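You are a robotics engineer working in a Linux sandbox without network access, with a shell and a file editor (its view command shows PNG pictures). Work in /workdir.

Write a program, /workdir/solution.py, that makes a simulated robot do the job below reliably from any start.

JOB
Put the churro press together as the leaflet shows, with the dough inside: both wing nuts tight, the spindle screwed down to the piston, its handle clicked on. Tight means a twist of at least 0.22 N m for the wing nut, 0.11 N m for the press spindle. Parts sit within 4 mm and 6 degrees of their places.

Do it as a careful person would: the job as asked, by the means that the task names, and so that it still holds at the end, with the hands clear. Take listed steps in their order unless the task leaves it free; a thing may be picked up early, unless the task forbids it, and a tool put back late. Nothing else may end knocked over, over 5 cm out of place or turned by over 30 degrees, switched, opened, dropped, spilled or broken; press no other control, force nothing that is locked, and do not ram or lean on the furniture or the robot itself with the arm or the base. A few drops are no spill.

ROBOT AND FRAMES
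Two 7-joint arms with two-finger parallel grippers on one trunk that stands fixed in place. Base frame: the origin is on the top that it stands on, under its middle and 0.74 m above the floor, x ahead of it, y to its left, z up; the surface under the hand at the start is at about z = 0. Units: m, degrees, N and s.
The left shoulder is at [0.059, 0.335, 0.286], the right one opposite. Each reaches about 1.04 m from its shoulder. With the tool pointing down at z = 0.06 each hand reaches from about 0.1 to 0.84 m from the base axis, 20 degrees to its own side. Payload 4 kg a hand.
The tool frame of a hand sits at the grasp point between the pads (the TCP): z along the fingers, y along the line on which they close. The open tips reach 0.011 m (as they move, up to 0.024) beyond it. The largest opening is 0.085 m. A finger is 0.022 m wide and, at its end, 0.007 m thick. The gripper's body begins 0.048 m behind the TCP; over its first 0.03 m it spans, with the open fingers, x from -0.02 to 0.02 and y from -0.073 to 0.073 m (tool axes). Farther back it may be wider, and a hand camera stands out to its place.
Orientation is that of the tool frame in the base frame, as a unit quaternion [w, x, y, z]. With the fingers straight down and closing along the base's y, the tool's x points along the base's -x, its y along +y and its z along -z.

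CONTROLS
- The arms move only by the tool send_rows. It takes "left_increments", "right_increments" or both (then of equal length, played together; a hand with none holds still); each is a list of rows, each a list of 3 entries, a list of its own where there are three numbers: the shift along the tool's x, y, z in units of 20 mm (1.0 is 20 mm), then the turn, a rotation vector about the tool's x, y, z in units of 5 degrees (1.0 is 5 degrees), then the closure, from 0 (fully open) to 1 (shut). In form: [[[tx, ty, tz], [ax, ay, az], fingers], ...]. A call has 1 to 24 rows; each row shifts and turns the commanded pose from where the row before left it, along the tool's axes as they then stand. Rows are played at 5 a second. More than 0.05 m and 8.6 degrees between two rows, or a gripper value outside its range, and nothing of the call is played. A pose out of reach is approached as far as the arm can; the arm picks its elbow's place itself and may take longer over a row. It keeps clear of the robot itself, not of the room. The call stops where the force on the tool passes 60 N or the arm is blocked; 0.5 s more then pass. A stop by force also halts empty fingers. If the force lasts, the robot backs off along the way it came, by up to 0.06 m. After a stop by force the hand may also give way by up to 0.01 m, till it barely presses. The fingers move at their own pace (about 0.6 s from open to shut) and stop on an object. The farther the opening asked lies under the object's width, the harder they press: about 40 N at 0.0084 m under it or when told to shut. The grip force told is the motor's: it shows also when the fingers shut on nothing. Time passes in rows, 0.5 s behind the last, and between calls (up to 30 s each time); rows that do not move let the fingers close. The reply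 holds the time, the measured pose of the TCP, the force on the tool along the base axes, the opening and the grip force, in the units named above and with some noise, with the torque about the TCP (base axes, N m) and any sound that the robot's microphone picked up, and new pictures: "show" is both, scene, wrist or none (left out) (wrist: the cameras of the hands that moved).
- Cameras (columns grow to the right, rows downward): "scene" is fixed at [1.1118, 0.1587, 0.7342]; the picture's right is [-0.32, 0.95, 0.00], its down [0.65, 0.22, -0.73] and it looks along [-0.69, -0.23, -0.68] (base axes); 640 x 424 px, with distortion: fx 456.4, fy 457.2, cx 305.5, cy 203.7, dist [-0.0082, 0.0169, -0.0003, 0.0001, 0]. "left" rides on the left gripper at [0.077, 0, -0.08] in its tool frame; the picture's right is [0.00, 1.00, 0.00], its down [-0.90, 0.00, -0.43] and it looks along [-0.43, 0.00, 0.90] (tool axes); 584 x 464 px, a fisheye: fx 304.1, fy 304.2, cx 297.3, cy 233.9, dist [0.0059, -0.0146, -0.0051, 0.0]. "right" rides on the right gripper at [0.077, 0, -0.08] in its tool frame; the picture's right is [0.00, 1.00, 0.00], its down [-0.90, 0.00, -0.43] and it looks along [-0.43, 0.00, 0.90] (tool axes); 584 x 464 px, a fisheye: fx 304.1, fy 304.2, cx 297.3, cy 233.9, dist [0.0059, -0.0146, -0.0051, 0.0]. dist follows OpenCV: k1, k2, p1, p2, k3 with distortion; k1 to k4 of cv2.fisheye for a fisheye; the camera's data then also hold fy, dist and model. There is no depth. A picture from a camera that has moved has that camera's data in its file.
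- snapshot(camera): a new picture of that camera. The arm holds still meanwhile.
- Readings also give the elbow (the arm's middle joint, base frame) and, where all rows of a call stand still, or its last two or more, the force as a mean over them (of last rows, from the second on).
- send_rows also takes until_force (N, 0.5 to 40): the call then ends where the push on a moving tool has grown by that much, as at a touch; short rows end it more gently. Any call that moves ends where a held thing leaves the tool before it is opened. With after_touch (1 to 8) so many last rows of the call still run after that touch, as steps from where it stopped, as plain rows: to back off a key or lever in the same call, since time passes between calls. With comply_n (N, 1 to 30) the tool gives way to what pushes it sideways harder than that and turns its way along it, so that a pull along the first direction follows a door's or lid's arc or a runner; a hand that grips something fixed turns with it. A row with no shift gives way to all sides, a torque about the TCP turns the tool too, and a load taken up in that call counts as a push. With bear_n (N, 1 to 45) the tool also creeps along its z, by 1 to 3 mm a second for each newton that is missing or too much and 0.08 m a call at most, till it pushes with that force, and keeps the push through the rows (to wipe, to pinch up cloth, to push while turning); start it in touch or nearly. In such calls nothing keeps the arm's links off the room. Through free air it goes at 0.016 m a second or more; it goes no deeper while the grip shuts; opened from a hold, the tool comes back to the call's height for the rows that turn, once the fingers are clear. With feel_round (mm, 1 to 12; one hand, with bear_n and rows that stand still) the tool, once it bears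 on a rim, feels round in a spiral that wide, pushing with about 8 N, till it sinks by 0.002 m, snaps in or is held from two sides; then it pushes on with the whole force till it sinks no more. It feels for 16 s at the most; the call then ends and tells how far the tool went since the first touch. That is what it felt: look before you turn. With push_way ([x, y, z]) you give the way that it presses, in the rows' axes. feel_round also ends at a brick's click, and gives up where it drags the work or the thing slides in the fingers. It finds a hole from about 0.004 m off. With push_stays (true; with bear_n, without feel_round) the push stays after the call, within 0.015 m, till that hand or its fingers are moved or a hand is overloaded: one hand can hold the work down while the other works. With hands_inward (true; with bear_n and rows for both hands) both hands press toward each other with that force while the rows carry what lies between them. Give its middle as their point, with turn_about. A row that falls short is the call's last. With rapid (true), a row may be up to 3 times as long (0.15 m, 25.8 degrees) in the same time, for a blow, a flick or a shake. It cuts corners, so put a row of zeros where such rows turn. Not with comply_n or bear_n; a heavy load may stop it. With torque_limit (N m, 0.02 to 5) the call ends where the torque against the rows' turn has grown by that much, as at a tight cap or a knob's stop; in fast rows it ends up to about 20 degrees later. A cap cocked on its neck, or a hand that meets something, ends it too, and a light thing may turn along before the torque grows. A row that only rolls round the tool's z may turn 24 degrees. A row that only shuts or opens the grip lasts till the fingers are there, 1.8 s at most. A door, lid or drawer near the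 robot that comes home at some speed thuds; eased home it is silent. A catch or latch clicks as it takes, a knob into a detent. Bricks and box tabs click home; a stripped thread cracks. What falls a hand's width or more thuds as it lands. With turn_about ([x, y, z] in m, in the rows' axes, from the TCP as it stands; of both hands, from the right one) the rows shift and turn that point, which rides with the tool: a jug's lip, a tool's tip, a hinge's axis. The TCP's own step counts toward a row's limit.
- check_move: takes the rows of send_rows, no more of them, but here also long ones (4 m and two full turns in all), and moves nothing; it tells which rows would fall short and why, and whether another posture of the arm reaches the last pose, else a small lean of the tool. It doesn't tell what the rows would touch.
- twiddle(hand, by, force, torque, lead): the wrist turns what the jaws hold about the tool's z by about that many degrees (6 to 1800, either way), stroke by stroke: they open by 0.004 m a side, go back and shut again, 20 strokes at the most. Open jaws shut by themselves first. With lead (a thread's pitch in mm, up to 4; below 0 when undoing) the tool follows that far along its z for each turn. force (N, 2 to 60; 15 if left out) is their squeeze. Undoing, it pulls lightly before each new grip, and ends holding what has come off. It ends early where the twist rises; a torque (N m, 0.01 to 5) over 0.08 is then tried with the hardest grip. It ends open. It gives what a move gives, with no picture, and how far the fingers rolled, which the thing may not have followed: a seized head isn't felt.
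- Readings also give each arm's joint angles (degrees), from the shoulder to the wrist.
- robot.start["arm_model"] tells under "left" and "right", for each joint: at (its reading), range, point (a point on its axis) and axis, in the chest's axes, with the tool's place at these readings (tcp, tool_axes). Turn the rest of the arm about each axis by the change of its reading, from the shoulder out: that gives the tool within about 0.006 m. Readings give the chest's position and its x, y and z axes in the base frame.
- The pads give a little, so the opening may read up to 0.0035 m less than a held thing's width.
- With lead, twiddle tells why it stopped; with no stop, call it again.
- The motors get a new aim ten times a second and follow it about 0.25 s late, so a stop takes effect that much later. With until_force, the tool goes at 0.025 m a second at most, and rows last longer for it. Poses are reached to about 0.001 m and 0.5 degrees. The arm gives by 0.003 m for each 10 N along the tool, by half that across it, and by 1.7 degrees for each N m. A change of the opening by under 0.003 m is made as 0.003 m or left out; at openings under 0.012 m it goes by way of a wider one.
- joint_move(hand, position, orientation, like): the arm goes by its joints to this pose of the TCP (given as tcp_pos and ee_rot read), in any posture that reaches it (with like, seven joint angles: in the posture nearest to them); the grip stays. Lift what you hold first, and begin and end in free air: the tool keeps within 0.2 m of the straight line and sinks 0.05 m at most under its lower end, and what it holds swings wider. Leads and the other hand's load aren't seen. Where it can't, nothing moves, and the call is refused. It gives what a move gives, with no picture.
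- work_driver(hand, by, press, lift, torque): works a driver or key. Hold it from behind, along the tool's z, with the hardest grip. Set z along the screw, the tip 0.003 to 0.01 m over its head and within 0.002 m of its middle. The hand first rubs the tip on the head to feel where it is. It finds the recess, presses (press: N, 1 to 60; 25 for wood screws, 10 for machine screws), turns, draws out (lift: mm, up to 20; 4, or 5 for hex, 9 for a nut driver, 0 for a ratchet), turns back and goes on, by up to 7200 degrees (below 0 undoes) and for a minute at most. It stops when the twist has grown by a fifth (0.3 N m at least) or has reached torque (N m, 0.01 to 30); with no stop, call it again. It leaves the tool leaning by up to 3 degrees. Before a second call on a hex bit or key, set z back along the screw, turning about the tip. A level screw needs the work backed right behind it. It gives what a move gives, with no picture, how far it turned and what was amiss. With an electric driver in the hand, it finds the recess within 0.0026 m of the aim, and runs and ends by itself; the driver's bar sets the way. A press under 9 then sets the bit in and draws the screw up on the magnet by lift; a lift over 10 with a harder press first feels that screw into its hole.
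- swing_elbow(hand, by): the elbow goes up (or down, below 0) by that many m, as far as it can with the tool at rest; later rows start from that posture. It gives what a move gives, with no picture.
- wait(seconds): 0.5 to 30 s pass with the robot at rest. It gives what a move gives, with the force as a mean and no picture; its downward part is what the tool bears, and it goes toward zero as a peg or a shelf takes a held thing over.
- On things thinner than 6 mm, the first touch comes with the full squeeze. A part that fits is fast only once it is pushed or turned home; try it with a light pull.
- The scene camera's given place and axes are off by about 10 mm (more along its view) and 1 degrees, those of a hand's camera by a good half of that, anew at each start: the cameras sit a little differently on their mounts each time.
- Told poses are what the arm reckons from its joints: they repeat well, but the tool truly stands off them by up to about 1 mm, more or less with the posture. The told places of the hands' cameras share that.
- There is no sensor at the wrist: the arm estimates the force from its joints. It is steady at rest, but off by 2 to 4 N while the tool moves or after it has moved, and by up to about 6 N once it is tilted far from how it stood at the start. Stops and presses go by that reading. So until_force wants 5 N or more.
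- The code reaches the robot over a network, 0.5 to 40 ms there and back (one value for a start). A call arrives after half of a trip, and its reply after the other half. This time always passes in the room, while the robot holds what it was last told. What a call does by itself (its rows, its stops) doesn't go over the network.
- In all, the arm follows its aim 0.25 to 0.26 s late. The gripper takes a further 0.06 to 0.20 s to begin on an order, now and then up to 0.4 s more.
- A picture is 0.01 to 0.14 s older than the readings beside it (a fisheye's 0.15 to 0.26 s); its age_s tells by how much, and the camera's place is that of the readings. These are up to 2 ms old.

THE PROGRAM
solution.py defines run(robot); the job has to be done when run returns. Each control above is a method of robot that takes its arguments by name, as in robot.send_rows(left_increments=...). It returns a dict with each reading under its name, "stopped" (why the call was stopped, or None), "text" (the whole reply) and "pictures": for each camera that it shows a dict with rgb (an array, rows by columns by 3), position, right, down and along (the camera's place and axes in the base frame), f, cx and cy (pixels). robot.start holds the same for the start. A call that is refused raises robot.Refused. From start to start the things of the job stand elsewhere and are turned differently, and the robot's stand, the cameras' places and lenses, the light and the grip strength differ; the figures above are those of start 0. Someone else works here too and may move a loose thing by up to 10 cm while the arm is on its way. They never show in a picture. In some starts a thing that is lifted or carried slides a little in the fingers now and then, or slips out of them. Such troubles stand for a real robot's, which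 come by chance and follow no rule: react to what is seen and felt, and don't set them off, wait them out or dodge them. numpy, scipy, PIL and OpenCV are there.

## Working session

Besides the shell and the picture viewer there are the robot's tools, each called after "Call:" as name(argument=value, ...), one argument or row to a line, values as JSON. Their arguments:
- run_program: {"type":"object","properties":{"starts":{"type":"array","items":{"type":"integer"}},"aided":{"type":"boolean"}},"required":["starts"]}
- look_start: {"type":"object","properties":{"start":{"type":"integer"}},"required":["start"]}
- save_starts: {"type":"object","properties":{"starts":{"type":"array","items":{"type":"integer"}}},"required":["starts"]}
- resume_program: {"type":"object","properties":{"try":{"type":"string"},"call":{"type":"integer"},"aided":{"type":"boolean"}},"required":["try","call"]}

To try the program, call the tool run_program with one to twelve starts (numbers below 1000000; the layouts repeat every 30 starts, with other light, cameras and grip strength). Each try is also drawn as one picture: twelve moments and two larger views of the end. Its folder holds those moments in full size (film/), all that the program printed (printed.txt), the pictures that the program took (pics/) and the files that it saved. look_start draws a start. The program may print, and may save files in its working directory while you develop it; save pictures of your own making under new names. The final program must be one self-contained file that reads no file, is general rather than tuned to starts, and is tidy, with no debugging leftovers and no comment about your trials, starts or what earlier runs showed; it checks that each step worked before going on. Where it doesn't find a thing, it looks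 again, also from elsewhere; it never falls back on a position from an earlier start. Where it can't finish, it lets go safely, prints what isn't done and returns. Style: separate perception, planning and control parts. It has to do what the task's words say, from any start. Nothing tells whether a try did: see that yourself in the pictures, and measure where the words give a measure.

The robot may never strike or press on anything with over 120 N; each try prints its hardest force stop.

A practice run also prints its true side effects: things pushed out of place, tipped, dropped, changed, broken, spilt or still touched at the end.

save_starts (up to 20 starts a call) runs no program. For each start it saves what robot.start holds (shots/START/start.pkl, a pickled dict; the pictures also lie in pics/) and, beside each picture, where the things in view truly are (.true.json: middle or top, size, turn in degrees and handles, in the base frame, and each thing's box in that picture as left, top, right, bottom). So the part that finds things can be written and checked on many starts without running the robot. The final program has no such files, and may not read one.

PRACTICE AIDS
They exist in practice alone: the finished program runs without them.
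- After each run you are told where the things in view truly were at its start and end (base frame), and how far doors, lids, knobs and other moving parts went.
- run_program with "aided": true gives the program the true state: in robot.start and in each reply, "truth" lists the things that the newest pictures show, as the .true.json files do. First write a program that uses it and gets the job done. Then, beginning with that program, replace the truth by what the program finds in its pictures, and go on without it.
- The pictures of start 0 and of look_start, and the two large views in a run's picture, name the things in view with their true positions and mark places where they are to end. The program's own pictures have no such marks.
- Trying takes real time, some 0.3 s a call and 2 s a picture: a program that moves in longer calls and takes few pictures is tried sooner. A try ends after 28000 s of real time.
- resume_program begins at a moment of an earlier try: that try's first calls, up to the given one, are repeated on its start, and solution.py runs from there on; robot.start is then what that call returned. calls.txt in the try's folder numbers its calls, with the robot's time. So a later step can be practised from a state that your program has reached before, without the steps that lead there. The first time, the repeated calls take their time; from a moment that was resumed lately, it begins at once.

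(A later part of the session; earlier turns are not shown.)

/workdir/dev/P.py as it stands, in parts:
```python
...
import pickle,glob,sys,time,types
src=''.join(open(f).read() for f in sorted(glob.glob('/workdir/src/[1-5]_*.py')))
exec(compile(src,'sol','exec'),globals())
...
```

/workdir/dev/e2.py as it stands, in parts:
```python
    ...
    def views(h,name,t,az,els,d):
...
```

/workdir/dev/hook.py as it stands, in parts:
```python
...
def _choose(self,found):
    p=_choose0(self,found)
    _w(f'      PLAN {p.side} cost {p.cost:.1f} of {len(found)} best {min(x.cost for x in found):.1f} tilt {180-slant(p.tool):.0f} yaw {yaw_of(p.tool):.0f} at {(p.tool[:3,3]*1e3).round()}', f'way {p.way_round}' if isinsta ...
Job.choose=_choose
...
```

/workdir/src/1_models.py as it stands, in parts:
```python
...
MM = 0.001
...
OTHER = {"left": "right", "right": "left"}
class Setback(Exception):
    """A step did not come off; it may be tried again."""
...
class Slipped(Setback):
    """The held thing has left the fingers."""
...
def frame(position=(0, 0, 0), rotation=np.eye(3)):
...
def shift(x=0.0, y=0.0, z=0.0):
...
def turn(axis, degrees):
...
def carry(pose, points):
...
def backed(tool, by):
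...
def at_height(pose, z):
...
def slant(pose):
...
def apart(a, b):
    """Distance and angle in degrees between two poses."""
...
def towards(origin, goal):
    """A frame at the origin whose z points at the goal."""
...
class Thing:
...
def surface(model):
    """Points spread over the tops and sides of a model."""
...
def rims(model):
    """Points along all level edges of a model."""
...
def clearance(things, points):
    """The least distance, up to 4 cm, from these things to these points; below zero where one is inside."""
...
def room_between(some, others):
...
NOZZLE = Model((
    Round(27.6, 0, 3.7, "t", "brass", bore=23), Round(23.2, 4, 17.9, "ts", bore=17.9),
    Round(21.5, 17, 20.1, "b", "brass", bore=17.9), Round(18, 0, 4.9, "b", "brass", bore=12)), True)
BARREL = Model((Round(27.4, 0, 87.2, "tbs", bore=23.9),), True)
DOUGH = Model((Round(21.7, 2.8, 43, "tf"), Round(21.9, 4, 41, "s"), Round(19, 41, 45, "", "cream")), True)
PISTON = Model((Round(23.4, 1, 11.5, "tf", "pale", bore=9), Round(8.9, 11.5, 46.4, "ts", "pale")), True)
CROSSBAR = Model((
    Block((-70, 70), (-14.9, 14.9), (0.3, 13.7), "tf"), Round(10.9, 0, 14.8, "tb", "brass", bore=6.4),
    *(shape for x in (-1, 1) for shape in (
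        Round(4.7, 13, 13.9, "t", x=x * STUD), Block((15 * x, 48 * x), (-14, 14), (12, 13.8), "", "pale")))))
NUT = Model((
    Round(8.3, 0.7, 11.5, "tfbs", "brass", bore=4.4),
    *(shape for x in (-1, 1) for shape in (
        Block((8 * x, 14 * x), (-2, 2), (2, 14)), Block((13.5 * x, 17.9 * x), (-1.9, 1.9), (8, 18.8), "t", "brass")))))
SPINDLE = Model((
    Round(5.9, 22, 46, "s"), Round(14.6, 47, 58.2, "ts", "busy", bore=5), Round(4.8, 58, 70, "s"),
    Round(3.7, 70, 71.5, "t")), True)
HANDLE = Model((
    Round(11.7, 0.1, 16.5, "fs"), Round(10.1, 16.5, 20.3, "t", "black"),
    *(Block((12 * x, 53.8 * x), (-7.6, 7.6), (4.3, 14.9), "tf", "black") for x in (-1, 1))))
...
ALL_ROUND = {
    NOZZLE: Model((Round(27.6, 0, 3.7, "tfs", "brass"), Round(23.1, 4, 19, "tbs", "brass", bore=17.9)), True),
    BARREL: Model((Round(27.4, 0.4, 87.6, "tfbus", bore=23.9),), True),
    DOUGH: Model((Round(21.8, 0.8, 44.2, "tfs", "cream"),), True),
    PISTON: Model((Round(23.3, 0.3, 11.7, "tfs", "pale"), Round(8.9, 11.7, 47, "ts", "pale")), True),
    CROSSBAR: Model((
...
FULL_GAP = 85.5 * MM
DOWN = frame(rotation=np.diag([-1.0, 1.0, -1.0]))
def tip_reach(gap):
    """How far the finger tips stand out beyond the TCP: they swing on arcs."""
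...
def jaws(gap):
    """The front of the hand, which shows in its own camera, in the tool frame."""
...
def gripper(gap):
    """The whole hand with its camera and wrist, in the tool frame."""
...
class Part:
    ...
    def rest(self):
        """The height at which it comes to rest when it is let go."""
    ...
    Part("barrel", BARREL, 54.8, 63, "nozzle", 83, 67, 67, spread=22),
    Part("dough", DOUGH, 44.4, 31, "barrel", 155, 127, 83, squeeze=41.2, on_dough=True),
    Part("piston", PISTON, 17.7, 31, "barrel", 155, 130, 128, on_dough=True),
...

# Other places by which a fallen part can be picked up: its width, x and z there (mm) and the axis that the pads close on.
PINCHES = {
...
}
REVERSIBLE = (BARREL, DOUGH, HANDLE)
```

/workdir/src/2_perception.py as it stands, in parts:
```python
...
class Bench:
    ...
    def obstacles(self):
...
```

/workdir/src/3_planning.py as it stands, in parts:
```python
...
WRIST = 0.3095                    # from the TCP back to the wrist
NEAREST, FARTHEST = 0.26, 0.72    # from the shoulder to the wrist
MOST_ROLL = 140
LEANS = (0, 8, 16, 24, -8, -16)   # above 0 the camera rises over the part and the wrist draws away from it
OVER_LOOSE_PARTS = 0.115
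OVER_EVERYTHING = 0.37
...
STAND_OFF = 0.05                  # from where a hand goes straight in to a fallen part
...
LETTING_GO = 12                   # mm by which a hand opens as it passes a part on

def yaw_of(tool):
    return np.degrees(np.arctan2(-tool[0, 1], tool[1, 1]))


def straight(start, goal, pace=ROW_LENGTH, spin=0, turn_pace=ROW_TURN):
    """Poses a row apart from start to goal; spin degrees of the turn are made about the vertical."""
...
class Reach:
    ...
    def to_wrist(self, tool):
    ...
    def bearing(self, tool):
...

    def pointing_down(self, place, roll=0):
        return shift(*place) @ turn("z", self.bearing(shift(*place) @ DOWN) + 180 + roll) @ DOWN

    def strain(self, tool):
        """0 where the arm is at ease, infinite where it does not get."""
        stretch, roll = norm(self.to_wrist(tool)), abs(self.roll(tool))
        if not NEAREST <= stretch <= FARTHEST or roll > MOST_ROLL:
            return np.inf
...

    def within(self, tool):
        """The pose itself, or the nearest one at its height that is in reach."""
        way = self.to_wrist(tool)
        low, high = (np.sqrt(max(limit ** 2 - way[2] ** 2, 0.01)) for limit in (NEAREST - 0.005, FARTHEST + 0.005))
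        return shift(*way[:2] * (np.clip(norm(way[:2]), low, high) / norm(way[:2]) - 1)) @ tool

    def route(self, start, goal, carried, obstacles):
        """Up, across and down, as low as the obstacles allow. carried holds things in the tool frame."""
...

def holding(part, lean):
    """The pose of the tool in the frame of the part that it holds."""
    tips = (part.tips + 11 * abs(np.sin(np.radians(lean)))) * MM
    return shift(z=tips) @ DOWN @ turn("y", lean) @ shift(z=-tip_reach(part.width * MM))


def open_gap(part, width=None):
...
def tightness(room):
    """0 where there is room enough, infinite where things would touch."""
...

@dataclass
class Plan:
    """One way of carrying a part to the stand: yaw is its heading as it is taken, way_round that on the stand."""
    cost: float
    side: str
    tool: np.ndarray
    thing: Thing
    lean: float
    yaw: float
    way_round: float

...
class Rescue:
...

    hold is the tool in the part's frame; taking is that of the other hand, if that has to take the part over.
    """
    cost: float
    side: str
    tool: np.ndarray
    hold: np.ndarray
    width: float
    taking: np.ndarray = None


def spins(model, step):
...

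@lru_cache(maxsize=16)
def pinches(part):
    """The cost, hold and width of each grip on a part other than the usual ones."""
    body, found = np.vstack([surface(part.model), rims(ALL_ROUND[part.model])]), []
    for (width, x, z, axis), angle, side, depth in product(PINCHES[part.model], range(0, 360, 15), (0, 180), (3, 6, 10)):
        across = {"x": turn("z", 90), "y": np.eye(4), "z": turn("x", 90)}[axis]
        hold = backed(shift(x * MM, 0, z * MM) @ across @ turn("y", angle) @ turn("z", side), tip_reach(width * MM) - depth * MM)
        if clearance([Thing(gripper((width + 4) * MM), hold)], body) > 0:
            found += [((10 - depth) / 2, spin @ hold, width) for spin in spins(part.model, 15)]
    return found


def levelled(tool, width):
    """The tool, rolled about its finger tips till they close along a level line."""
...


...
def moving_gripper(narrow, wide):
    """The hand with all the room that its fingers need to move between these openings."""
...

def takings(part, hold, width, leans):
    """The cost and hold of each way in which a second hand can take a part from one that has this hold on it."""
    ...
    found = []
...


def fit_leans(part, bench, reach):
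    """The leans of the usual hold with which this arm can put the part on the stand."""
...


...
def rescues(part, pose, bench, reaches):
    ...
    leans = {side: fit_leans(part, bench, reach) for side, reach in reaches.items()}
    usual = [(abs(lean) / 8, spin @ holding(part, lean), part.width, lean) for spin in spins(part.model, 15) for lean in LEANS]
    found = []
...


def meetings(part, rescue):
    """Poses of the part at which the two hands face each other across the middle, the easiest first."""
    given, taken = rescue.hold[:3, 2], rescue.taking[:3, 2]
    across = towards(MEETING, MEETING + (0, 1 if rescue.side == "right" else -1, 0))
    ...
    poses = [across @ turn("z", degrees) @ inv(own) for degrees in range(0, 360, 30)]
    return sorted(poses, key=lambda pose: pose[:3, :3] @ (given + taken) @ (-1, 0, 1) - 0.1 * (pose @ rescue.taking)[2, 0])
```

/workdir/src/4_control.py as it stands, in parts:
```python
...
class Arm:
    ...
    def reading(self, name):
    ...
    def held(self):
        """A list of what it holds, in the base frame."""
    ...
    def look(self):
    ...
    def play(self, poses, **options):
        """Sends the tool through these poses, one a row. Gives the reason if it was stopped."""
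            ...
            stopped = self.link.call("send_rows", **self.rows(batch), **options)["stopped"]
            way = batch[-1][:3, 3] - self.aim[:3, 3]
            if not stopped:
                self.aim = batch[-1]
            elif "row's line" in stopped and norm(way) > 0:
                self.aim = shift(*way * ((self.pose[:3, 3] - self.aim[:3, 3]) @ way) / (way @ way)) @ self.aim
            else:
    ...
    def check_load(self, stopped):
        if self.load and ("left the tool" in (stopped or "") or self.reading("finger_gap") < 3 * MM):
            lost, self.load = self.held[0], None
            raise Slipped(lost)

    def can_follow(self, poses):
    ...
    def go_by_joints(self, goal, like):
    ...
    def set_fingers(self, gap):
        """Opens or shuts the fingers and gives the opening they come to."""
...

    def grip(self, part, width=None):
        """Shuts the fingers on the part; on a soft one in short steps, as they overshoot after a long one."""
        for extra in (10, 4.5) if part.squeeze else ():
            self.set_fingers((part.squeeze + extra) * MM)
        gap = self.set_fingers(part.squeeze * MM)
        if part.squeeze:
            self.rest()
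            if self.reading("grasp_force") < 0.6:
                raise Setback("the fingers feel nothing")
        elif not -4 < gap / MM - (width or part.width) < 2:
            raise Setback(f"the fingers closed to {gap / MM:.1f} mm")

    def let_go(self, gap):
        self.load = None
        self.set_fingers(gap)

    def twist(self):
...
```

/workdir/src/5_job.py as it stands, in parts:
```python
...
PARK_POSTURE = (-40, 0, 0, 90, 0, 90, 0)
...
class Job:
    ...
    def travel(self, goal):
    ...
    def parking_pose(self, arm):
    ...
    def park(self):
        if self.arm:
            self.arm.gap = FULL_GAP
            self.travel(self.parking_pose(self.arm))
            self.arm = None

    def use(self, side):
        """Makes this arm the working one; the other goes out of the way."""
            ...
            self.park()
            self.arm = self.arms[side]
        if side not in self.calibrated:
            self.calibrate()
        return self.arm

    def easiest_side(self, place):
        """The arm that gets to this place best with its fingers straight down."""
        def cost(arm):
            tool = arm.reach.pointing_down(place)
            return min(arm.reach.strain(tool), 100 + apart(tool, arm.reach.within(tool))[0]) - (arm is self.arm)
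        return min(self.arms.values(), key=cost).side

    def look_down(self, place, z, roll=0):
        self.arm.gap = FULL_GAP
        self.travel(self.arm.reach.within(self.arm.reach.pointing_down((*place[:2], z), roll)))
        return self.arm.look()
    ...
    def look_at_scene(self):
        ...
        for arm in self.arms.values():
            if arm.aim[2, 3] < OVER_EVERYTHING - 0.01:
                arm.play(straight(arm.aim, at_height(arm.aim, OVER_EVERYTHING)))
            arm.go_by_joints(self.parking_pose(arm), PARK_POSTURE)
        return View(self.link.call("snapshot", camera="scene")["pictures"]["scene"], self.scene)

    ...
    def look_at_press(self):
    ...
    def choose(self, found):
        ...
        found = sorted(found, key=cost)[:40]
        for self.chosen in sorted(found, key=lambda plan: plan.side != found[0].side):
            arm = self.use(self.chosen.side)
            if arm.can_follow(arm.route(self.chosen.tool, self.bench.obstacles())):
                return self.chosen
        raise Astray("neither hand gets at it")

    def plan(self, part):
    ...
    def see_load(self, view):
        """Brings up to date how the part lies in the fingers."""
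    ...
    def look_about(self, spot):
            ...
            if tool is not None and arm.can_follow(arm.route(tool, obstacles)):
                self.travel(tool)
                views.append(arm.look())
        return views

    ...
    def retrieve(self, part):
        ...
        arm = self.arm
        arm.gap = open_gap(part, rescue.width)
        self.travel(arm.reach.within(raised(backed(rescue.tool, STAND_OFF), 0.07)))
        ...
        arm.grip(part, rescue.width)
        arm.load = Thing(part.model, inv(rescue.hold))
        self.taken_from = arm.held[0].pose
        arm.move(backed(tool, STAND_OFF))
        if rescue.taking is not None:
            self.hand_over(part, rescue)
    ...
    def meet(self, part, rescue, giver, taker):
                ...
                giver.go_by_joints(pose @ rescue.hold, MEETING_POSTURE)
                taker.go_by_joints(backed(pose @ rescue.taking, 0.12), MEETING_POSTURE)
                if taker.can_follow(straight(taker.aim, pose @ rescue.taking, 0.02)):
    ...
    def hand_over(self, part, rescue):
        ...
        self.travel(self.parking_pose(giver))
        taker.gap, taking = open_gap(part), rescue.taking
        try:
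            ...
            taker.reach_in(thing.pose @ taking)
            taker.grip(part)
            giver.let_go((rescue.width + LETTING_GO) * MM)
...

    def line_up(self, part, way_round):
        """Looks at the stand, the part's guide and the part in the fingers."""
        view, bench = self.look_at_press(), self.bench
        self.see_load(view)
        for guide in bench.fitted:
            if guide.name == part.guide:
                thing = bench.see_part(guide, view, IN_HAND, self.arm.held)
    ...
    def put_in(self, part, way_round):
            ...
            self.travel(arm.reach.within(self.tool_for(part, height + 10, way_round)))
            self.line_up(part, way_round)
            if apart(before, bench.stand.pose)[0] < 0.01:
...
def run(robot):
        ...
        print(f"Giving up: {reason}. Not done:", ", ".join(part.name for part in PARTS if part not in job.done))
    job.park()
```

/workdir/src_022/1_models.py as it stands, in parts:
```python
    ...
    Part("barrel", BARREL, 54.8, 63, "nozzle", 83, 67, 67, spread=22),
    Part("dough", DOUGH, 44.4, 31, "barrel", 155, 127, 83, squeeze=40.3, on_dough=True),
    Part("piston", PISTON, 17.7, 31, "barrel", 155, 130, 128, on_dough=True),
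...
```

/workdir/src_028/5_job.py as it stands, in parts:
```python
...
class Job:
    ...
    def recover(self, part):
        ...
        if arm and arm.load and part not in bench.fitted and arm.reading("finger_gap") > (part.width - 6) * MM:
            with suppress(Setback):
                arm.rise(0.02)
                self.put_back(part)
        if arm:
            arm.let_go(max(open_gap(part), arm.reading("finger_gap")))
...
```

```bash
cd /workdir; for r in runs/032*; do echo == $r; grep "^XD" $r/log.txt | cut -c4-; done; grep -h -B22 "^XD" runs/032*/log.txt | grep -v "^XD\|^[0-9]* t[0-9]\|^--" | head -20 | cut -c1-200
```

```text
== runs/032_start1
42.6 far  +0.2/1.7 -1.4/3.0 -0.1/1.7 +0.2/1.3 -1.4/2.2 -0.1/0.6 +0.2/1.4
42.6 near -1.4/2.2 -0.1/0.3 +0.2/1.0 -1.4/2.3 -0.1/1.2 +0.2/0.5 +0.2/0.1
42.0 far  +0.5/1.0 -1.1/2.6 -0.1/1.9 -1.1/2.5 -0.1/1.0 -4.7/17.7![43.2/0] -0.1/1.0
42.0 near -1.1/2.5 -0.1/1.1 -0.1/0.5 -1.1/3.2 -0.1/1.5 +1.2/0.1?[38.3/22] -1.1/2.4
41.2 far  +0.0/1.9 +0.4/0.9?[43.9/2] +0.4/0.7! +0.4/0.7! -1.2/2.7 +0.0/1.3 +0.4/0.8!
41.2 near -1.2/2.6 +0.0/1.6 +0.4/0.8 -1.2/2.7 +0.0/1.5 +0.4/0.7 +0.0/1.4!
40.3 far  +0.9/1.3? +0.0/1.0 -1.1/3.0 +0.0/1.6 -0.7/3.0 +0.6/1.4! +0.0/1.6
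40.3 near +0.0/1.0 +0.6/1.1! -0.3/2.0 +0.0/1.4 +0.0/1.1! +0.6/0.8! +0.6/1.4!
== runs/032_start11
42.6 far  +0.3/1.6 -1.5/3.2 -0.3/1.2 +0.3/0.2 +0.3/0.4 +0.6/0.6 -0.3/1.2
42.6 near +0.3/0.7 -1.5/2.1 -0.3/1.0 +0.3/0.8 +0.3/0.8 +0.6/1.4 -0.3/1.4
42.0 far  +0.0/0.2?[37.2/20] +0.0/1.4 -1.2/3.1 +0.0/1.6 -1.5/2.6 +0.0/1.6 +0.0/1.2
42.0 near -1.2/2.1 +0.0/1.4 -1.2/3.3 +0.0/1.5 +0.9/0.1?[39.9/23] +0.0/0.8 +0.9/0.1?[36.9/17]
41.2 far  -0.1/1.5 -0.7/3.1 +0.5/1.6 -0.4/2.5 -0.1/1.7 -0.1/2.3! +0.5/1.7
41.2 near -0.4/3.2 -0.4/2.7 -0.1/1.6 +1.7/4.4?[40.8/10] +0.5/1.6 -0.7/2.9 -0.7/2.9
40.3 far  +0.5/1.5?[42.0/1] +0.2/2.0 +0.5/2.4?[43.2/1] +0.2/2.4 +0.2/1.5![44.1/0] +0.5/1.4! +0.2/1.6
40.3 near +0.5/1.2 -0.4/2.3 +0.2/1.5 +0.2/2.4! +0.5/0.9 -0.7/2.4 -0.7/2.5
== runs/032_start29
42.6 far  +0.2/1.0 +0.2/0.8! -1.3/2.1 +0.2/1.2 -1.3/2.3 -0.3/1.2 +0.2/1.4
42.6 near -1.3/2.0 -0.3/1.0 +0.2/1.3 +0.6/0.5 -0.3/1.0 +0.2/1.1 +0.2/1.2
42.0 far  +0.3/0.8 -1.2/2.5 +0.0/1.0 +0.3/1.1! +0.0/1.7 +0.0/1.4 -1.2/2.6
42.0 near +0.3/0.3 +0.3/1.0! +1.2/0.5! +0.0/1.6 +0.3/1.2 +0.0/0.7! +0.0/0.1?[38.8/20]
41.2 far  -0.4/2.4 +0.1/1.4 -0.4/2.5 +0.1/1.4 -0.4/2.3 +0.1/1.5 -0.4/2.2
41.2 near -0.4/2.3 -0.4/2.6 -0.4/2.7 +0.1/2.0 -0.4/2.5 +0.1/0.9 -0.4/2.5
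40.3 far  -0.3/3.5 +0.5/2.3 +0.5/2.7 -0.3/4.4 +0.5/2.7 +0.5/2.7 -0.3/3.9
40.3 near +0.5/2.0 +0.5/2.7 +0.5/1.6! +0.1/1.4 -0.7/2.4 +0.1/1.8 -0.3/2.8
== runs/032_start3
42.6 far  -0.1/1.0 -1.5/2.8 -0.1/0.9 -1.5/2.5 -0.1/0.9 +0.3/0.3 -1.5/2.0
42.6 near -0.1/1.3 +0.3/0.6 -1.5/3.0 -0.1/1.5 -0.1/0.7 +0.3/0.8 +0.5/0.7
42.0 far  -1.3/2.7 +0.0/1.1 -1.3/3.1 +0.0/0.7 -1.3/3.1 +0.0/1.2 -1.3/3.3
42.0 near +0.0/1.0 -1.3/2.7 +0.0/1.2 -1.3/2.7 +0.0/1.1 -1.3/1.9 +0.0/1.2
41.2 far  -0.1/1.5! -1.2/3.1 +0.4/2.2 -0.5/2.5 -0.1/1.7 +0.4/1.0! -1.2/2.1
41.2 near -0.1/1.7 -1.2/2.1 -0.1/1.3 -0.1/0.6?[36.1/16] -1.2/2.8 -0.1/1.2 -1.2/2.6
40.3 far  +0.2/1.3 -0.3/3.2 +0.2/1.9 -0.3/2.4 +0.2/2.0 -0.3/2.6 +0.2/1.7
40.3 near -0.7/3.0 +0.2/1.9 -0.7/3.3 -1.1/4.1 -0.7/3.2 -0.7/2.8 -0.7/3.0
left_torque: [0.13, 0.04, -0.08]
left_finger_gap: 0.0383
left_grasp_force: 22.1
left_joint angles: [67.8, 59.1, -2.1, 56.3, 1.9, 64.4, 5.4]
left_elbow: [0.202, -0.0021, 0.5022]
right_tcp_pos: [0.27, -0.5097, 0.4197]
right_ee_rot: [0.0, 0.941, -0.338, -0.001]
right_contact_force: [0.0, 0.2, -0.1]
right_mean force: [-0.01, 0.25, -0.11]
right_torque: [0.01, 0.06, -0.08]
right_finger_gap: 0.0851
right_grasp_force: 0.0
right_joint angles: [-42.6, -4.9, -1.6, 90.5, -0.1, 94.5, 1.5]
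right_elbow: [0.0302, -0.31, 0.7048]
left joints allow a turn about the tool's z of: [190.0, -200.0]
chest position: [-0.0001, -0.0001, 0.2858]
chest axes: [[1.0, 0.0, 0.0], [0.0, 1.0, 0.0], [0.0, 0.0, 1.0]]
left joints allow a turn about the tool's z of: [210.0, -180.0]
chest position: [-0.0, -0.0, 0.2858]
chest axes: [[1.0, 0.0, 0.0], [0.0, 1.0, 0.0], [0.0, 0.0, 1.0]]
```

```bash
cd /workdir; cp -r src src_031; python - <<'EOF'
import re
def sub(path, old, new, n=1):
    s=open(path).read(); assert s.count(old)>=1, (path, old); assert n==0 or s.count(old)==n, (path, old, s.count(old)); open(path,'w').write(s.replace(old,new))
P='src/3_planning.py'
sub(P,'''NEAREST, FARTHEST = 0.26, 0.72    # from the shoulder to the wrist
MOST_ROLL = 140
''','''UPPER_ARM, FOREARM = 0.4208, 0.3143
NEAREST, FARTHEST = 0.26, 0.72    # from the shoulder to the wrist
MOST_ROLL, MOST_BEND = 140, 110
''')
sub(P,'''    def pointing_down(self''','''    def bend(self, tool):
        """The angle between the forearm and the tool."""
        way = self.to_wrist(tool)
        sag = np.arccos(np.clip((way @ way + FOREARM ** 2 - UPPER_ARM ** 2) / (2 * norm(way) * FOREARM), -1, 1))
        slope = np.arcsin(way[2] / norm(way)) - sag
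        return np.degrees(np.arccos(tool[:3, 2] @ (*np.cos(slope) * way[:2] / norm(way[:2]), np.sin(slope))))

    def pointing_down(self''')
sub(P,'''or roll > MOST_ROLL:''','''or roll > MOST_ROLL or self.bend(tool) > MOST_BEND:''')
sub(P,'''        """The pose itself, or the nearest one at its height that is in reach."""
        way = self.to_wrist(tool)
''','''        """The pose itself or a near one at its height that is in reach: leaning outward if need be, then drawn in."""
        outward = turn("z", self.bearing(tool)) @ turn("y", -1) @ turn("z", -self.bearing(tool))
        for _ in range(90):
            if self.bend(tool) <= MOST_BEND + 1:
                break
            tool = frame(tool[:3, 3], (outward @ tool)[:3, :3])
        way = self.to_wrist(tool)
''')
EOF
cat dev/t7.py; sed -n 1,30p dev/dd.py
```

```text
from P import *; import data
# plans for all layouts from the truth
for s in range(30):
    d,T=data.start(s); b=Bench(); t0=time.time()
    th=lambda t:Thing(MODELS[t['name']],shift(*t['centre'][:2],t['foot_top_z'][0])@turn('z',t['yaw']))
    b.stand=th([t for t in T if t['name']=='stand'][0]); b.loose=[th(t) for t in T if t['name'] in MODELS and t['name']!='stand']
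    R={h:Reach(np.array(d['arm_model'][h]['point'][1])+d['chest position']) for h in SIDES}; o=f'{s:2d}'; last='right'
    for p in PARTS:
        c=[x for t in b.loose if t.model is p.model for x in plans(p,t,b,R)]
        if not c: o+=f' {p.name[:3]}:NONE' if any(t.model is p.model for t in b.loose) else ' -'; b.fitted[p]=shift(p.x*MM,0,p.seat*MM); continue
        x=min(c,key=lambda x:x.cost+2*(x.side!=last)); last=x.side; b.loose.remove(x.thing); b.fitted[p]=shift(p.x*MM,0,p.seat*MM)
        o+=f' {p.name[:3]}:{x.side[0].upper()}{x.lean:<3d}{x.cost:4.1f}'
        if p.pitch or p.model is HANDLE:
            pl=(b.seat(p,p.release+(17 if p.model is HANDLE else 0))@holding(p,0))[:3,3]; o+='(%s)'%','.join('%.0f'%(1e3*norm(R[h].to_wrist(R[h].pointing_down(pl)))) for h in SIDES)
    print(o,round(time.time()-t0,1))
import sys; sys.path.insert(0,'/workdir/dev')
from v import *
def unpng(p): return dict(p,rgb=cv2.imdecode(p['rgb'],1))
def wview(v):
    cam=Camera.__new__(Camera); cam.white=v['white']; cam.mount=v['mount']
    return View(unpng(v['pic']),cam,Thing(jaws(0.0852),v['hand']))
def drops(pre='025'):
    out=[]
    for p in sorted(glob.glob(f'/workdir/runs/{pre}_*/drops.pkl')):
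        for i,r in enumerate(pickle.load(open(p,'rb'))):
            r['id']=p.split('/')[3][9:]+':'+str(i); out.append(r)
    return out
def crop(view,c,half=0.05,size=240):
    px=view.project(np.array([c]))[0]; h=max(half*304/norm(view.eye-c),28); s=size/(2*h)
    M=np.array([[s,0,-(px[0]-h)*s],[0,s,-(px[1]-h)*s]])
    return cv2.warpAffine(np.clip(view.image**0.6*230,0,255).astype(np.uint8),M,(size,size),flags=cv2.INTER_CUBIC),M
if __name__=='__main__':
    ims=[]
    for r in sorted(drops(),key=lambda r:r['model']):
        if r['truth'] and r['truth']['tilt']>8 and len(r['views'])>1:
            im,_=crop(wview(r['views'][1]),r['truth']['centre'],0.65*max(r['truth']['size'])); cv2.putText(im,f"{r['id']} {r['model']} {r['truth']['tilt']}",(3,12),0,0.45,(255,255,0)); ims.append(im)
    save(ims,7)
```

```bash
cd /workdir; cat > dev/ed.py <<'EOF'
def sub(path, old, new, n=1):
    s=open(path).read(); assert s.count(old)>=1, (path, old); assert n==0 or s.count(old)==n, (path, old, s.count(old)); open(path,'w').write(s.replace(old,new))
M,V,P,C,J=('/workdir/src/'+x for x in ('1_models.py','2_perception.py','3_planning.py','4_control.py','5_job.py'))
EOF
cd dev; python - <<'EOF'
from ed import *
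s=open(M).read(); i=s.index('# Other places by which'); j=s.index('REVERSIBLE =')
s=s[:i]+'''# Other places by which a fallen part can be picked up: the width, x and z there (mm) and the way that the pads close.
ALONG, ACROSS, UPRIGHT = (1, 0, 0), (0, 1, 0), (0, 0, 1)
PINCHES = {
    NOZZLE: [(55.2, 0, 2, ACROSS)],
    BARREL: [(54.8, 0, 22, ACROSS)],
    DOUGH: [(44.4, 0, 19, ACROSS)],
    PISTON: [(46.6, 0, 6, ACROSS)],
    CROSSBAR: [(29.9, 35, 7, ACROSS), (29.9, 50, 7, ACROSS), (14, 45, 7, UPRIGHT)],
    NUT: [(12.5, 17, 18, (0.83, 0, -0.56)), (38, 0, 13, ALONG)],
    SPINDLE: [(11.7, 0, 25, ACROSS), (11.7, 0, 18, ACROSS)],
    HANDLE: [(16, 38, 10, ACROSS), (12.5, 44, 10, UPRIGHT)],
}
# Where the other hand may take it over, if not just by the usual hold: the width and x there (mm).
TAKINGS = {
    CROSSBAR: [(29.9, x) for x in (0, -6, 6)],
    NUT: [(16.7, 0), (4.5, -21), (4.5, 21)],
    HANDLE: [(24, x) for x in (0, -6, 6)],
}
'''+s[j:]
open(M,'w').write(s)
sub(M,'squeeze=41.2','squeeze=40.3')
sub(P,'''def holding(part, lean):
    """The pose of the tool in the frame of the part that it holds."""
    tips = (part.tips + 11 * abs(np.sin(np.radians(lean)))) * MM
    return shift(z=tips) @ DOWN @ turn("y", lean) @ shift(z=-tip_reach(part.width * MM))
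''','''def holding(part, lean, width=None):
    """The pose of the tool in the frame of the part that it holds."""
    tips = (part.tips + 11 * abs(np.sin(np.radians(lean)))) * MM
    return shift(z=tips) @ DOWN @ turn("y", lean) @ shift(z=-tip_reach((width or part.width) * MM))
''')
sub(P,'''    hold is the tool in the part's frame; taking is that of the other hand, if that has to take the part over.
    """
    cost: float
    side: str
    tool: np.ndarray
    hold: np.ndarray
    width: float
    taking: np.ndarray = None
''','''    taking is the grip of the other hand, if that has to take the part over.
    """
    cost: float
    side: str
    tool: np.ndarray
    grip: Grip
    taking: Grip = None
''')
sub(P,'''@dataclass
class Rescue:''','''@dataclass
class Grip:
    """A pose of the tool in the frame of a part, and the part's width there in mm."""
    cost: float
    hold: np.ndarray
    width: float


@dataclass
class Rescue:''')
s=open(P).read(); i=s.index('@lru_cache(maxsize=16)\ndef pinches'); j=s.index('def levelled')
s=s[:i]+'''@lru_cache(maxsize=16)
def pinches(part):
    """The grips on a part other than the usual ones."""
    body, found = np.vstack([surface(part.model), rims(ALL_ROUND[part.model])]), []
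    for (width, x, z, way), angle, side, depth in product(PINCHES[part.model], range(0, 360, 15), (0, 180), (3, 6, 10)):
        tips = shift(x * MM, 0, z * MM) @ towards((0, 0, 0), way) @ turn("x", 90) @ turn("y", angle) @ turn("z", side)
        hold = backed(tips, tip_reach(width * MM) - depth * MM)
        if clearance([Thing(gripper((width + 4) * MM), hold)], body) > 0:
            found += [Grip(8 + (10 - depth) / 2 + 8 * (way == ALONG), spin @ hold, width) for spin in spins(part.model, 15)]
    return found


'''+s[j:]
i=s.index('def takings'); j=s.index('def fit_leans')
s=s[:i]+'''def takings(part, grip, leans):
    """The grips with which a second hand can take a part from one that has this grip on it."""
    giver = Thing(moving_gripper(grip.width * MM, (grip.width + LETTING_GO) * MM), grip.hold)
    found = []
    for spin, lean, (width, x) in product(spins(part.model, 30), leans, TAKINGS.get(part.model, [(part.width, 0)])):
        taker = Thing(moving_gripper(width * MM, open_gap(part, width)), spin @ shift(x * MM) @ holding(part, lean, width))
        room = room_between([giver], [taker])
        if room > 3 * MM:
            room = min(room, *(room_between([Thing(one.model, backed(one.pose, 0.02))], [other])
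                               for one, other in ((giver, taker), (taker, giver))))
            found.append(Grip(tightness(room) / 2 + abs(lean) / 8 + min(abs(x), 6) / 2, taker.pose, width))
    return [taking for taking in found if taking.cost < np.inf]


'''+s[j:]
i=s.index('    usual = [(abs(lean)'); j=s.index('def meetings')
s=s[:i]+'''    usual = [(Grip(abs(lean) / 8, spin @ holding(part, lean), part.width), lean)
             for spin, lean in product(spins(part.model, 15), LEANS)]
    found = []
    for grip, lean in [*usual, *((grip, None) for grip in pinches(part))]:
        tool = levelled(pose @ grip.hold, grip.width)
        tilt, askew = 180 - slant(tool), apart(tool, pose @ grip.hold)[1]
        if tilt < 48 and askew < 26 and carry(tool, surface(gripper(grip.width * MM)))[:, 2].min() > floor + 1.5 * MM:
            found += [(Rescue(grip.cost + (tilt / 18) ** 2 + (askew / 8) ** 2 + reach.strain(tool), side, tool, grip), lean)
                      for side, reach in reaches.items() if lean is None or lean in leans[side]]
    kept = []
    for rescue, lean in sorted(found, key=lambda entry: entry[0].cost):
        if len(kept) == 40 or rescue.cost == np.inf:
            break
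        width = rescue.grip.width
        opened = [Thing(gripper(open_gap(part, width)), backed(rescue.tool, by)) for by in (0, 0.025, STAND_OFF)]
        shut = [Thing(jaws(width * MM), rescue.tool)]
        rescue.cost += tightness(min(room_between(opened, obstacles), room_between(shut, obstacles) + 6 * MM))
        if lean is None and rescue.cost < np.inf:
            rescue.taking = min(takings(part, rescue.grip, leans[OTHER[rescue.side]]), key=by_cost, default=None)
            rescue.cost += rescue.taking.cost if rescue.taking else np.inf
        kept += [rescue] * bool(rescue.cost < np.inf)
    return kept


'''+s[j:]
open(P,'w').write(s)
sub(P,'given, taken = rescue.hold[:3, 2], rescue.taking[:3, 2]','given, taken = rescue.grip.hold[:3, 2], rescue.taking.hold[:3, 2]')
sub(P,'(pose @ rescue.taking)[2, 0]','(pose @ rescue.taking.hold)[2, 0]')
sub(P,'def yaw_of(tool):','''def by_cost(option):
    return option.cost


def yaw_of(tool):''')

# control
sub(C,'''            way = batch[-1][:3, 3] - self.aim[:3, 3]
            if not stopped:
''','''            way = batch[-1][:3, 3] - self.aim[:3, 3]
            if not stopped and not options and apart(self.pose, batch[-1])[0] > 0.02:
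                stopped = f"the {self.side} hand fell short"
            if not stopped:
''')
s=open(C).read(); i=s.index('    def grip(self'); j=s.index('    def let_go')
s=s[:i]+'''    def grip(self, part, width=None):
        """Shuts the fingers on the part; on a soft one only as far as it takes to feel it."""
        if not part.squeeze:
            gap = self.set_fingers(0) / MM
            if not -4 < gap - (width or part.width) < 2:
                raise Setback(f"the fingers closed to {gap:.1f} mm")
            return
        for tighter in (0, 1.3, 2.6):
            self.set_fingers((part.squeeze - tighter) * MM)
            self.rest()
            if self.reading("grasp_force") > 1.5:
                return
            self.set_fingers(open_gap(part))
        raise Setback("the fingers feel nothing")

'''+s[j:]
open(C,'w').write(s)
sub(C,'''        if self.load and ("left the tool" in (stopped or "") or self.reading("finger_gap") < 3 * MM):
            lost, self.load = self.held[0], None
            raise Slipped(lost)
''','''        if self.load and ("left the tool" in (stopped or "") or self.reading("finger_gap") < 2 * MM):
            self.lose_load()

    def lose_load(self):
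        lost, self.load = self.held[0], None
        raise Slipped(lost)
''')

# job
sub(J,'''        if self.arm:
            self.arm.gap = FULL_GAP
            self.travel(self.parking_pose(self.arm))
            self.arm = None
''','''        arm = self.arm
        if arm:
            arm.gap = FULL_GAP
            try:
                self.travel(self.parking_pose(arm))
            except Setback:
                self.park_by_joints(arm)
            self.arm = None

    def park_by_joints(self, arm):
        """Parks an arm with its elbow up, from whatever posture."""
        if arm.aim[2, 3] < OVER_EVERYTHING - 0.01:
            arm.play([arm.reach.within(pose) for pose in straight(arm.aim, at_height(arm.aim, OVER_EVERYTHING))])
        arm.go_by_joints(self.parking_pose(arm), PARK_POSTURE)
''')
sub(J,'''            if arm.aim[2, 3] < OVER_EVERYTHING - 0.01:
                arm.play(straight(arm.aim, at_height(arm.aim, OVER_EVERYTHING)))
            arm.go_by_joints(self.parking_pose(arm), PARK_POSTURE)
        return View''','''            self.park_by_joints(arm)
        return View''')
sub(J,'''                self.travel(tool)
                views.append(arm.look())
        return views''','''                with suppress(Setback):
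                    self.travel(tool)
                views.append(arm.look())
        return views''')
sub(J,'''        for self.chosen in sorted(found, key=lambda plan: plan.side != found[0].side):
            arm = self.use(self.chosen.side)
            if arm.can_follow(arm.route(self.chosen.tool, self.bench.obstacles())):
                return self.chosen
''','''        for plan in sorted(found, key=lambda plan: plan.side != found[0].side):
            arm = self.use(plan.side)
            if arm.can_follow(arm.route(plan.tool, self.bench.obstacles())):
                self.chosen = plan
                return plan
''')
sub(J,'rescue.width','rescue.grip.width',0)
sub(J,'rescue.hold','rescue.grip.hold',0)
sub(J,'pose @ rescue.taking,','pose @ rescue.taking.hold,',2)
sub(J,'if rescue.taking is not None:','if rescue.taking:')
sub(J,'taker.gap, taking = open_gap(part), rescue.taking','taker.gap, taking = open_gap(part, rescue.taking.width), rescue.taking.hold')
sub(J,'taker.grip(part)','taker.grip(part, rescue.taking.width)')
sub(J,'''        view, bench = self.look_at_press(), self.bench
        self.see_load(view)
''','''        view, bench = self.look_at_press(), self.bench
        if not self.see_load(view) and self.arm.reading("grasp_force") < 0.5:
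            self.arm.lose_load()
''')
sub(J,'def line_up(self, part, way_round)','def line_up(self, part)')
sub(J,'self.line_up(part, way_round)','self.line_up(part)',2)
sub(J,'''    job.park()
''','''    with suppress(Setback):
        job.park()
''')
sub('/workdir/dev/hook.py',"f'w{p.width} over {p.taking is not None and round(slant(inv(p.hold)@p.taking))}'","f'w{p.grip.width} over {p.taking is not None and (round(slant(inv(p.grip.hold)@p.taking.hold)),p.taking.width)}'")
EOF
cd ..; ./mk.sh; cat dev/P.py dev/v.py | head -30; sed -i 's/b=Bench(); t0/b=Bench([np.array(d["arm_model"][h]["point"][1]) for h in SIDES]); t0/' dev/t7.py; cd dev; export OMP_NUM_THREADS=1 OPENBLAS_NUM_THREADS=1; python t7.py | sed -E 's/\([0-9,]+\)//g'
```

```text
2136 solution.py
"""loads the sources for offline use, with drawing helpers"""
import pickle,glob,sys,time,types
src=''.join(open(f).read() for f in sorted(glob.glob('/workdir/src/[1-5]_*.py')))
exec(compile(src,'sol','exec'),globals())
def q2R(q): return Rotation.from_quat([q[1],q[2],q[3],q[0]]).as_matrix()
def hand_of(l,h): return Thing(jaws(l[h+'_finger_gap']),frame(l[h+'_tcp_pos'],q2R(l[h+'_ee_rot'])))
MODELS=dict(stand=STAND,nozzle=NOZZLE,barrel=BARREL,dough=DOUGH,piston=PISTON,crossbar=CROSSBAR,nut=NUT,spindle=SPINDLE,handle=HANDLE)
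def overlay(view,thing,others=(),size=400,text='',pad=12,span=2):
    t=trace(thing,view,others,span); uv=view.project(carry(thing.pose,t.points)) if len(t.points) else view.project(thing.place[None])
    c=(uv.min(0)+uv.max(0))/2; half=max(uv.max(0)-uv.min(0))/2+pad; s=size/2/half
    A=np.array([[-s,0,size/2+s*c[0]],[0,-s,size/2+s*c[1]]])
    im=cv2.warpAffine(view.image,A,(size,size),flags=cv2.INTER_CUBIC); im=(215*np.clip(im,0,1.25)**.75).astype('u1')
    if len(t.points):
        ok=(abs(t.misses(thing.pose))<1.1)&(t.weights>.15)
        for p,o in zip(uv@A[:,:2].T+A[:,2],ok): cv2.circle(im,(int(p[0]*16),int(p[1]*16)),20,(0,255,0) if o else (255,0,255),-1,cv2.LINE_AA,4)
    cv2.putText(im,text,(3,14),0,.45,(255,255,0),1,cv2.LINE_AA); return im
def sheet(ims,cols=4,out='/workdir/pics/t.png'):
    ims=list(ims)
    while len(ims)%cols: ims.append(ims[0]*0)
    cv2.imwrite(out,np.vstack([np.hstack(ims[i:i+cols]) for i in range(0,len(ims),cols)])[...,::-1])
"""usage: v.py run n[:model] ...   shows pictures n of a run with the last (or best) fit drawn"""
import sys,pickle; sys.path.insert(0,'/workdir/dev')
from P import *
MODELS=dict(stand=STAND,nozzle=NOZZLE,barrel=BARREL,dough=DOUGH,piston=PISTON,crossbar=CROSSBAR,nut=NUT,spindle=SPINDLE,handle=HANDLE)
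_c={}
def load(run):
    if run not in _c: _c[run]=pickle.load(open(f'/workdir/runs/{run}/fits.pkl','rb'))
    return _c[run]
def mkview(run,f):
    d=load(run); p=dict(d['pics'][f['n']]); p['rgb']=cv2.imdecode(p['rgb'],1)
 0 noz:R0   5.1 bar:R-8  2.8 dou:R-8  4.5 pis:R0   3.3 cro:R16  2.2 fir:R8   2.5 sec:R24  5.2 spi:L8   1.0 han:L8   3.7 1.1
 1 noz:R0   5.1 bar:L0   0.1 dou:L0   3.1 pis:L0   3.2 cro:L0   0.0 fir:L8   2.6 sec:L8   2.6 spi:L0   0.0 han:L0   2.8 1.1
 2 noz:R0   5.1 bar:L0   0.0 dou:L0   3.1 pis:L0   3.3 cro:L0   0.2 fir:L0   1.0 sec:L8   1.9 spi:L0   0.0 han:L0   2.9 1.2
 3 noz:R0   5.1 bar:R0   0.6 dou:R0   3.1 pis:R0   3.3 cro:L0   0.1 fir:L0   1.1 sec:L0   1.1 spi:L0   0.0 han:L0   2.8 1.1
 4 noz:R0   5.1 bar:L0   0.2 dou:L0   3.1 pis:L0   3.2 cro:L0   0.0 fir:L0   1.0 sec:L8   3.1 spi:L0   0.1 han:L0   2.8 1.1
 5 noz:R0   5.1 bar:L0   0.0 dou:L0   3.1 pis:L0   3.3 cro:L0   0.2 fir:L0   1.0 sec:L8   2.2 spi:L0   0.0 han:L0   2.9 1.2
 6 noz:R0   5.1 bar:L0   0.0 dou:L0   3.1 pis:L0   3.3 cro:L0   0.2 fir:L0   1.0 sec:L8   2.5 spi:L0   0.0 han:L0   2.9 1.1
 7 noz:R0   5.1 bar:L0   0.4 dou:L0   3.1 pis:L0   3.3 cro:L0   0.0 fir:L0   1.0 sec:L8   2.8 spi:L0   0.3 han:L0   2.9 1.1
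 8 noz:R0   5.1 bar:R0   0.0 dou:R0   3.2 pis:R0   3.2 cro:R0   0.0 fir:R0   1.9 sec:R16  3.5 spi:R0   0.3 han:R0   2.8 1.1
 9 noz:R0   5.1 bar:R-8  2.7 dou:R-8  4.5 pis:R0   3.3 cro:L0   0.0 fir:L0   1.0 sec:L16  3.9 spi:L0   0.8 han:L0   3.4 1.1
10 noz:R0   5.1 bar:L0   0.0 dou:L0   3.1 pis:L0   3.3 cro:L0   0.2 fir:L0   1.4 sec:L16  3.4 spi:L0   0.0 han:L0   2.9 1.2
11 noz:R0   5.1 bar:L0   0.0 dou:L0   3.1 pis:L0   3.2 cro:L0   0.0 fir:L0   1.6 sec:L8   2.6 spi:L0   0.0 han:L0   2.8 1.2
12 noz:R0   5.1 bar:L0   0.0 dou:L0   3.1 pis:L0   3.3 cro:L0   0.2 fir:L0   1.0 sec:L8   2.4 spi:L0   0.0 han:L0   2.9 1.2
13 noz:R0   5.1 bar:L0   0.5 dou:L0   3.1 pis:L0   3.3 cro:L0   0.1 fir:L0   1.7 sec:L16  3.6 spi:L0   0.3 han:L0   3.0 1.1
14 noz:R0   5.1 bar:L0   0.0 dou:L0   3.1 pis:L0   3.3 cro:L0   0.2 fir:L0   1.1 sec:L16  2.9 spi:L0   0.0 han:L0   2.9 1.2
15 noz:R0   5.1 bar:R0   0.7 dou:R0   3.2 pis:R0   3.4 cro:L0   0.1 fir:L0   1.0 sec:L0   1.2 spi:L0   0.0 han:L0   2.8 1.1
16 noz:R0   5.1 bar:L0   0.0 dou:L0   3.1 pis:L0   3.3 cro:L0   0.2 fir:L8   2.3 sec:L24  4.4 spi:L0   0.0 han:L0   2.9 1.2
17 noz:R0   5.1 bar:L0   0.0 dou:L0   3.1 pis:L0   3.3 cro:L0   0.1 fir:L0   1.0 sec:L8   2.4 spi:L0   0.0 han:L0   2.9 1.2
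18 noz:R0   5.1 bar:R0   0.0 dou:R0   3.2 pis:R0   3.3 cro:R0   0.2 fir:R0   1.0 sec:R8   2.3 spi:R0   1.7 han:R0   2.9 1.2
19 noz:R0   5.1 bar:L0   0.0 dou:L0   3.1 pis:L0   3.3 cro:L0   0.2 fir:L0   1.4 sec:L16  3.4 spi:L0   0.0 han:L0   2.9 1.2
20 noz:R0   5.1 bar:R0   0.3 dou:R0   3.1 pis:R0   3.3 cro:R8   1.2 fir:R16  3.7 sec:L8   1.9 spi:L16  2.0 han:R0   2.9 0.9
21 noz:R0   5.1 bar:L0   0.0 dou:L0   3.1 pis:L0   3.2 cro:L0   0.0 fir:L0   1.2 sec:L8   1.9 spi:L0   0.0 han:L0   2.7 1.2
22 noz:R0   5.1 bar:L0   0.0 dou:L0   3.5 pis:L0   3.3 cro:L0   0.2 fir:L0   1.0 sec:L0   1.2 spi:L0   0.0 han:L0   2.9 1.2
23 noz:R0   5.1 bar:L0   0.0 dou:L0   3.1 pis:L0   3.3 cro:L0   0.2 fir:L0   1.9 sec:L16  4.0 spi:L0   0.0 han:L0   2.9 1.2
24 noz:R0   5.1 bar:L0   0.0 dou:L0   3.1 pis:L0   3.3 cro:L0   0.2 fir:L0   1.2 sec:L16  3.1 spi:L0   0.0 han:L0   2.9 1.2
25 noz:R0   5.1 bar:L0   0.0 dou:L0   3.1 pis:L0   3.3 cro:L0   0.1 fir:L0   1.0 sec:L8   2.6 spi:L0   0.0 han:L0   2.8 1.2
26 noz:R0   5.1 bar:L0   0.0 dou:L0   3.5 pis:L0   3.3 cro:L0   0.2 fir:L0   1.0 sec:L0   1.5 spi:L0   0.0 han:L0   2.9 1.2
27 noz:R0   5.1 bar:R-8  2.7 dou:R-8  4.4 pis:R0   3.2 cro:R16  2.0 fir:R8   2.0 sec:R24  5.7 spi:L8   1.0 han:L0   3.9 1.2
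28 noz:R0   5.1 bar:L0   0.0 dou:L0   3.1 pis:L0   3.3 cro:L0   0.2 fir:L0   1.0 sec:L8   2.6 spi:L0   0.0 han:L0   2.9 1.2
29 noz:R0   5.1 bar:R0   0.0 dou:R0   3.1 pis:R0   3.2 cro:L0   0.2 fir:L0   1.1 sec:L0   1.1 spi:L0   0.0 han:L0   2.9 1.1
```

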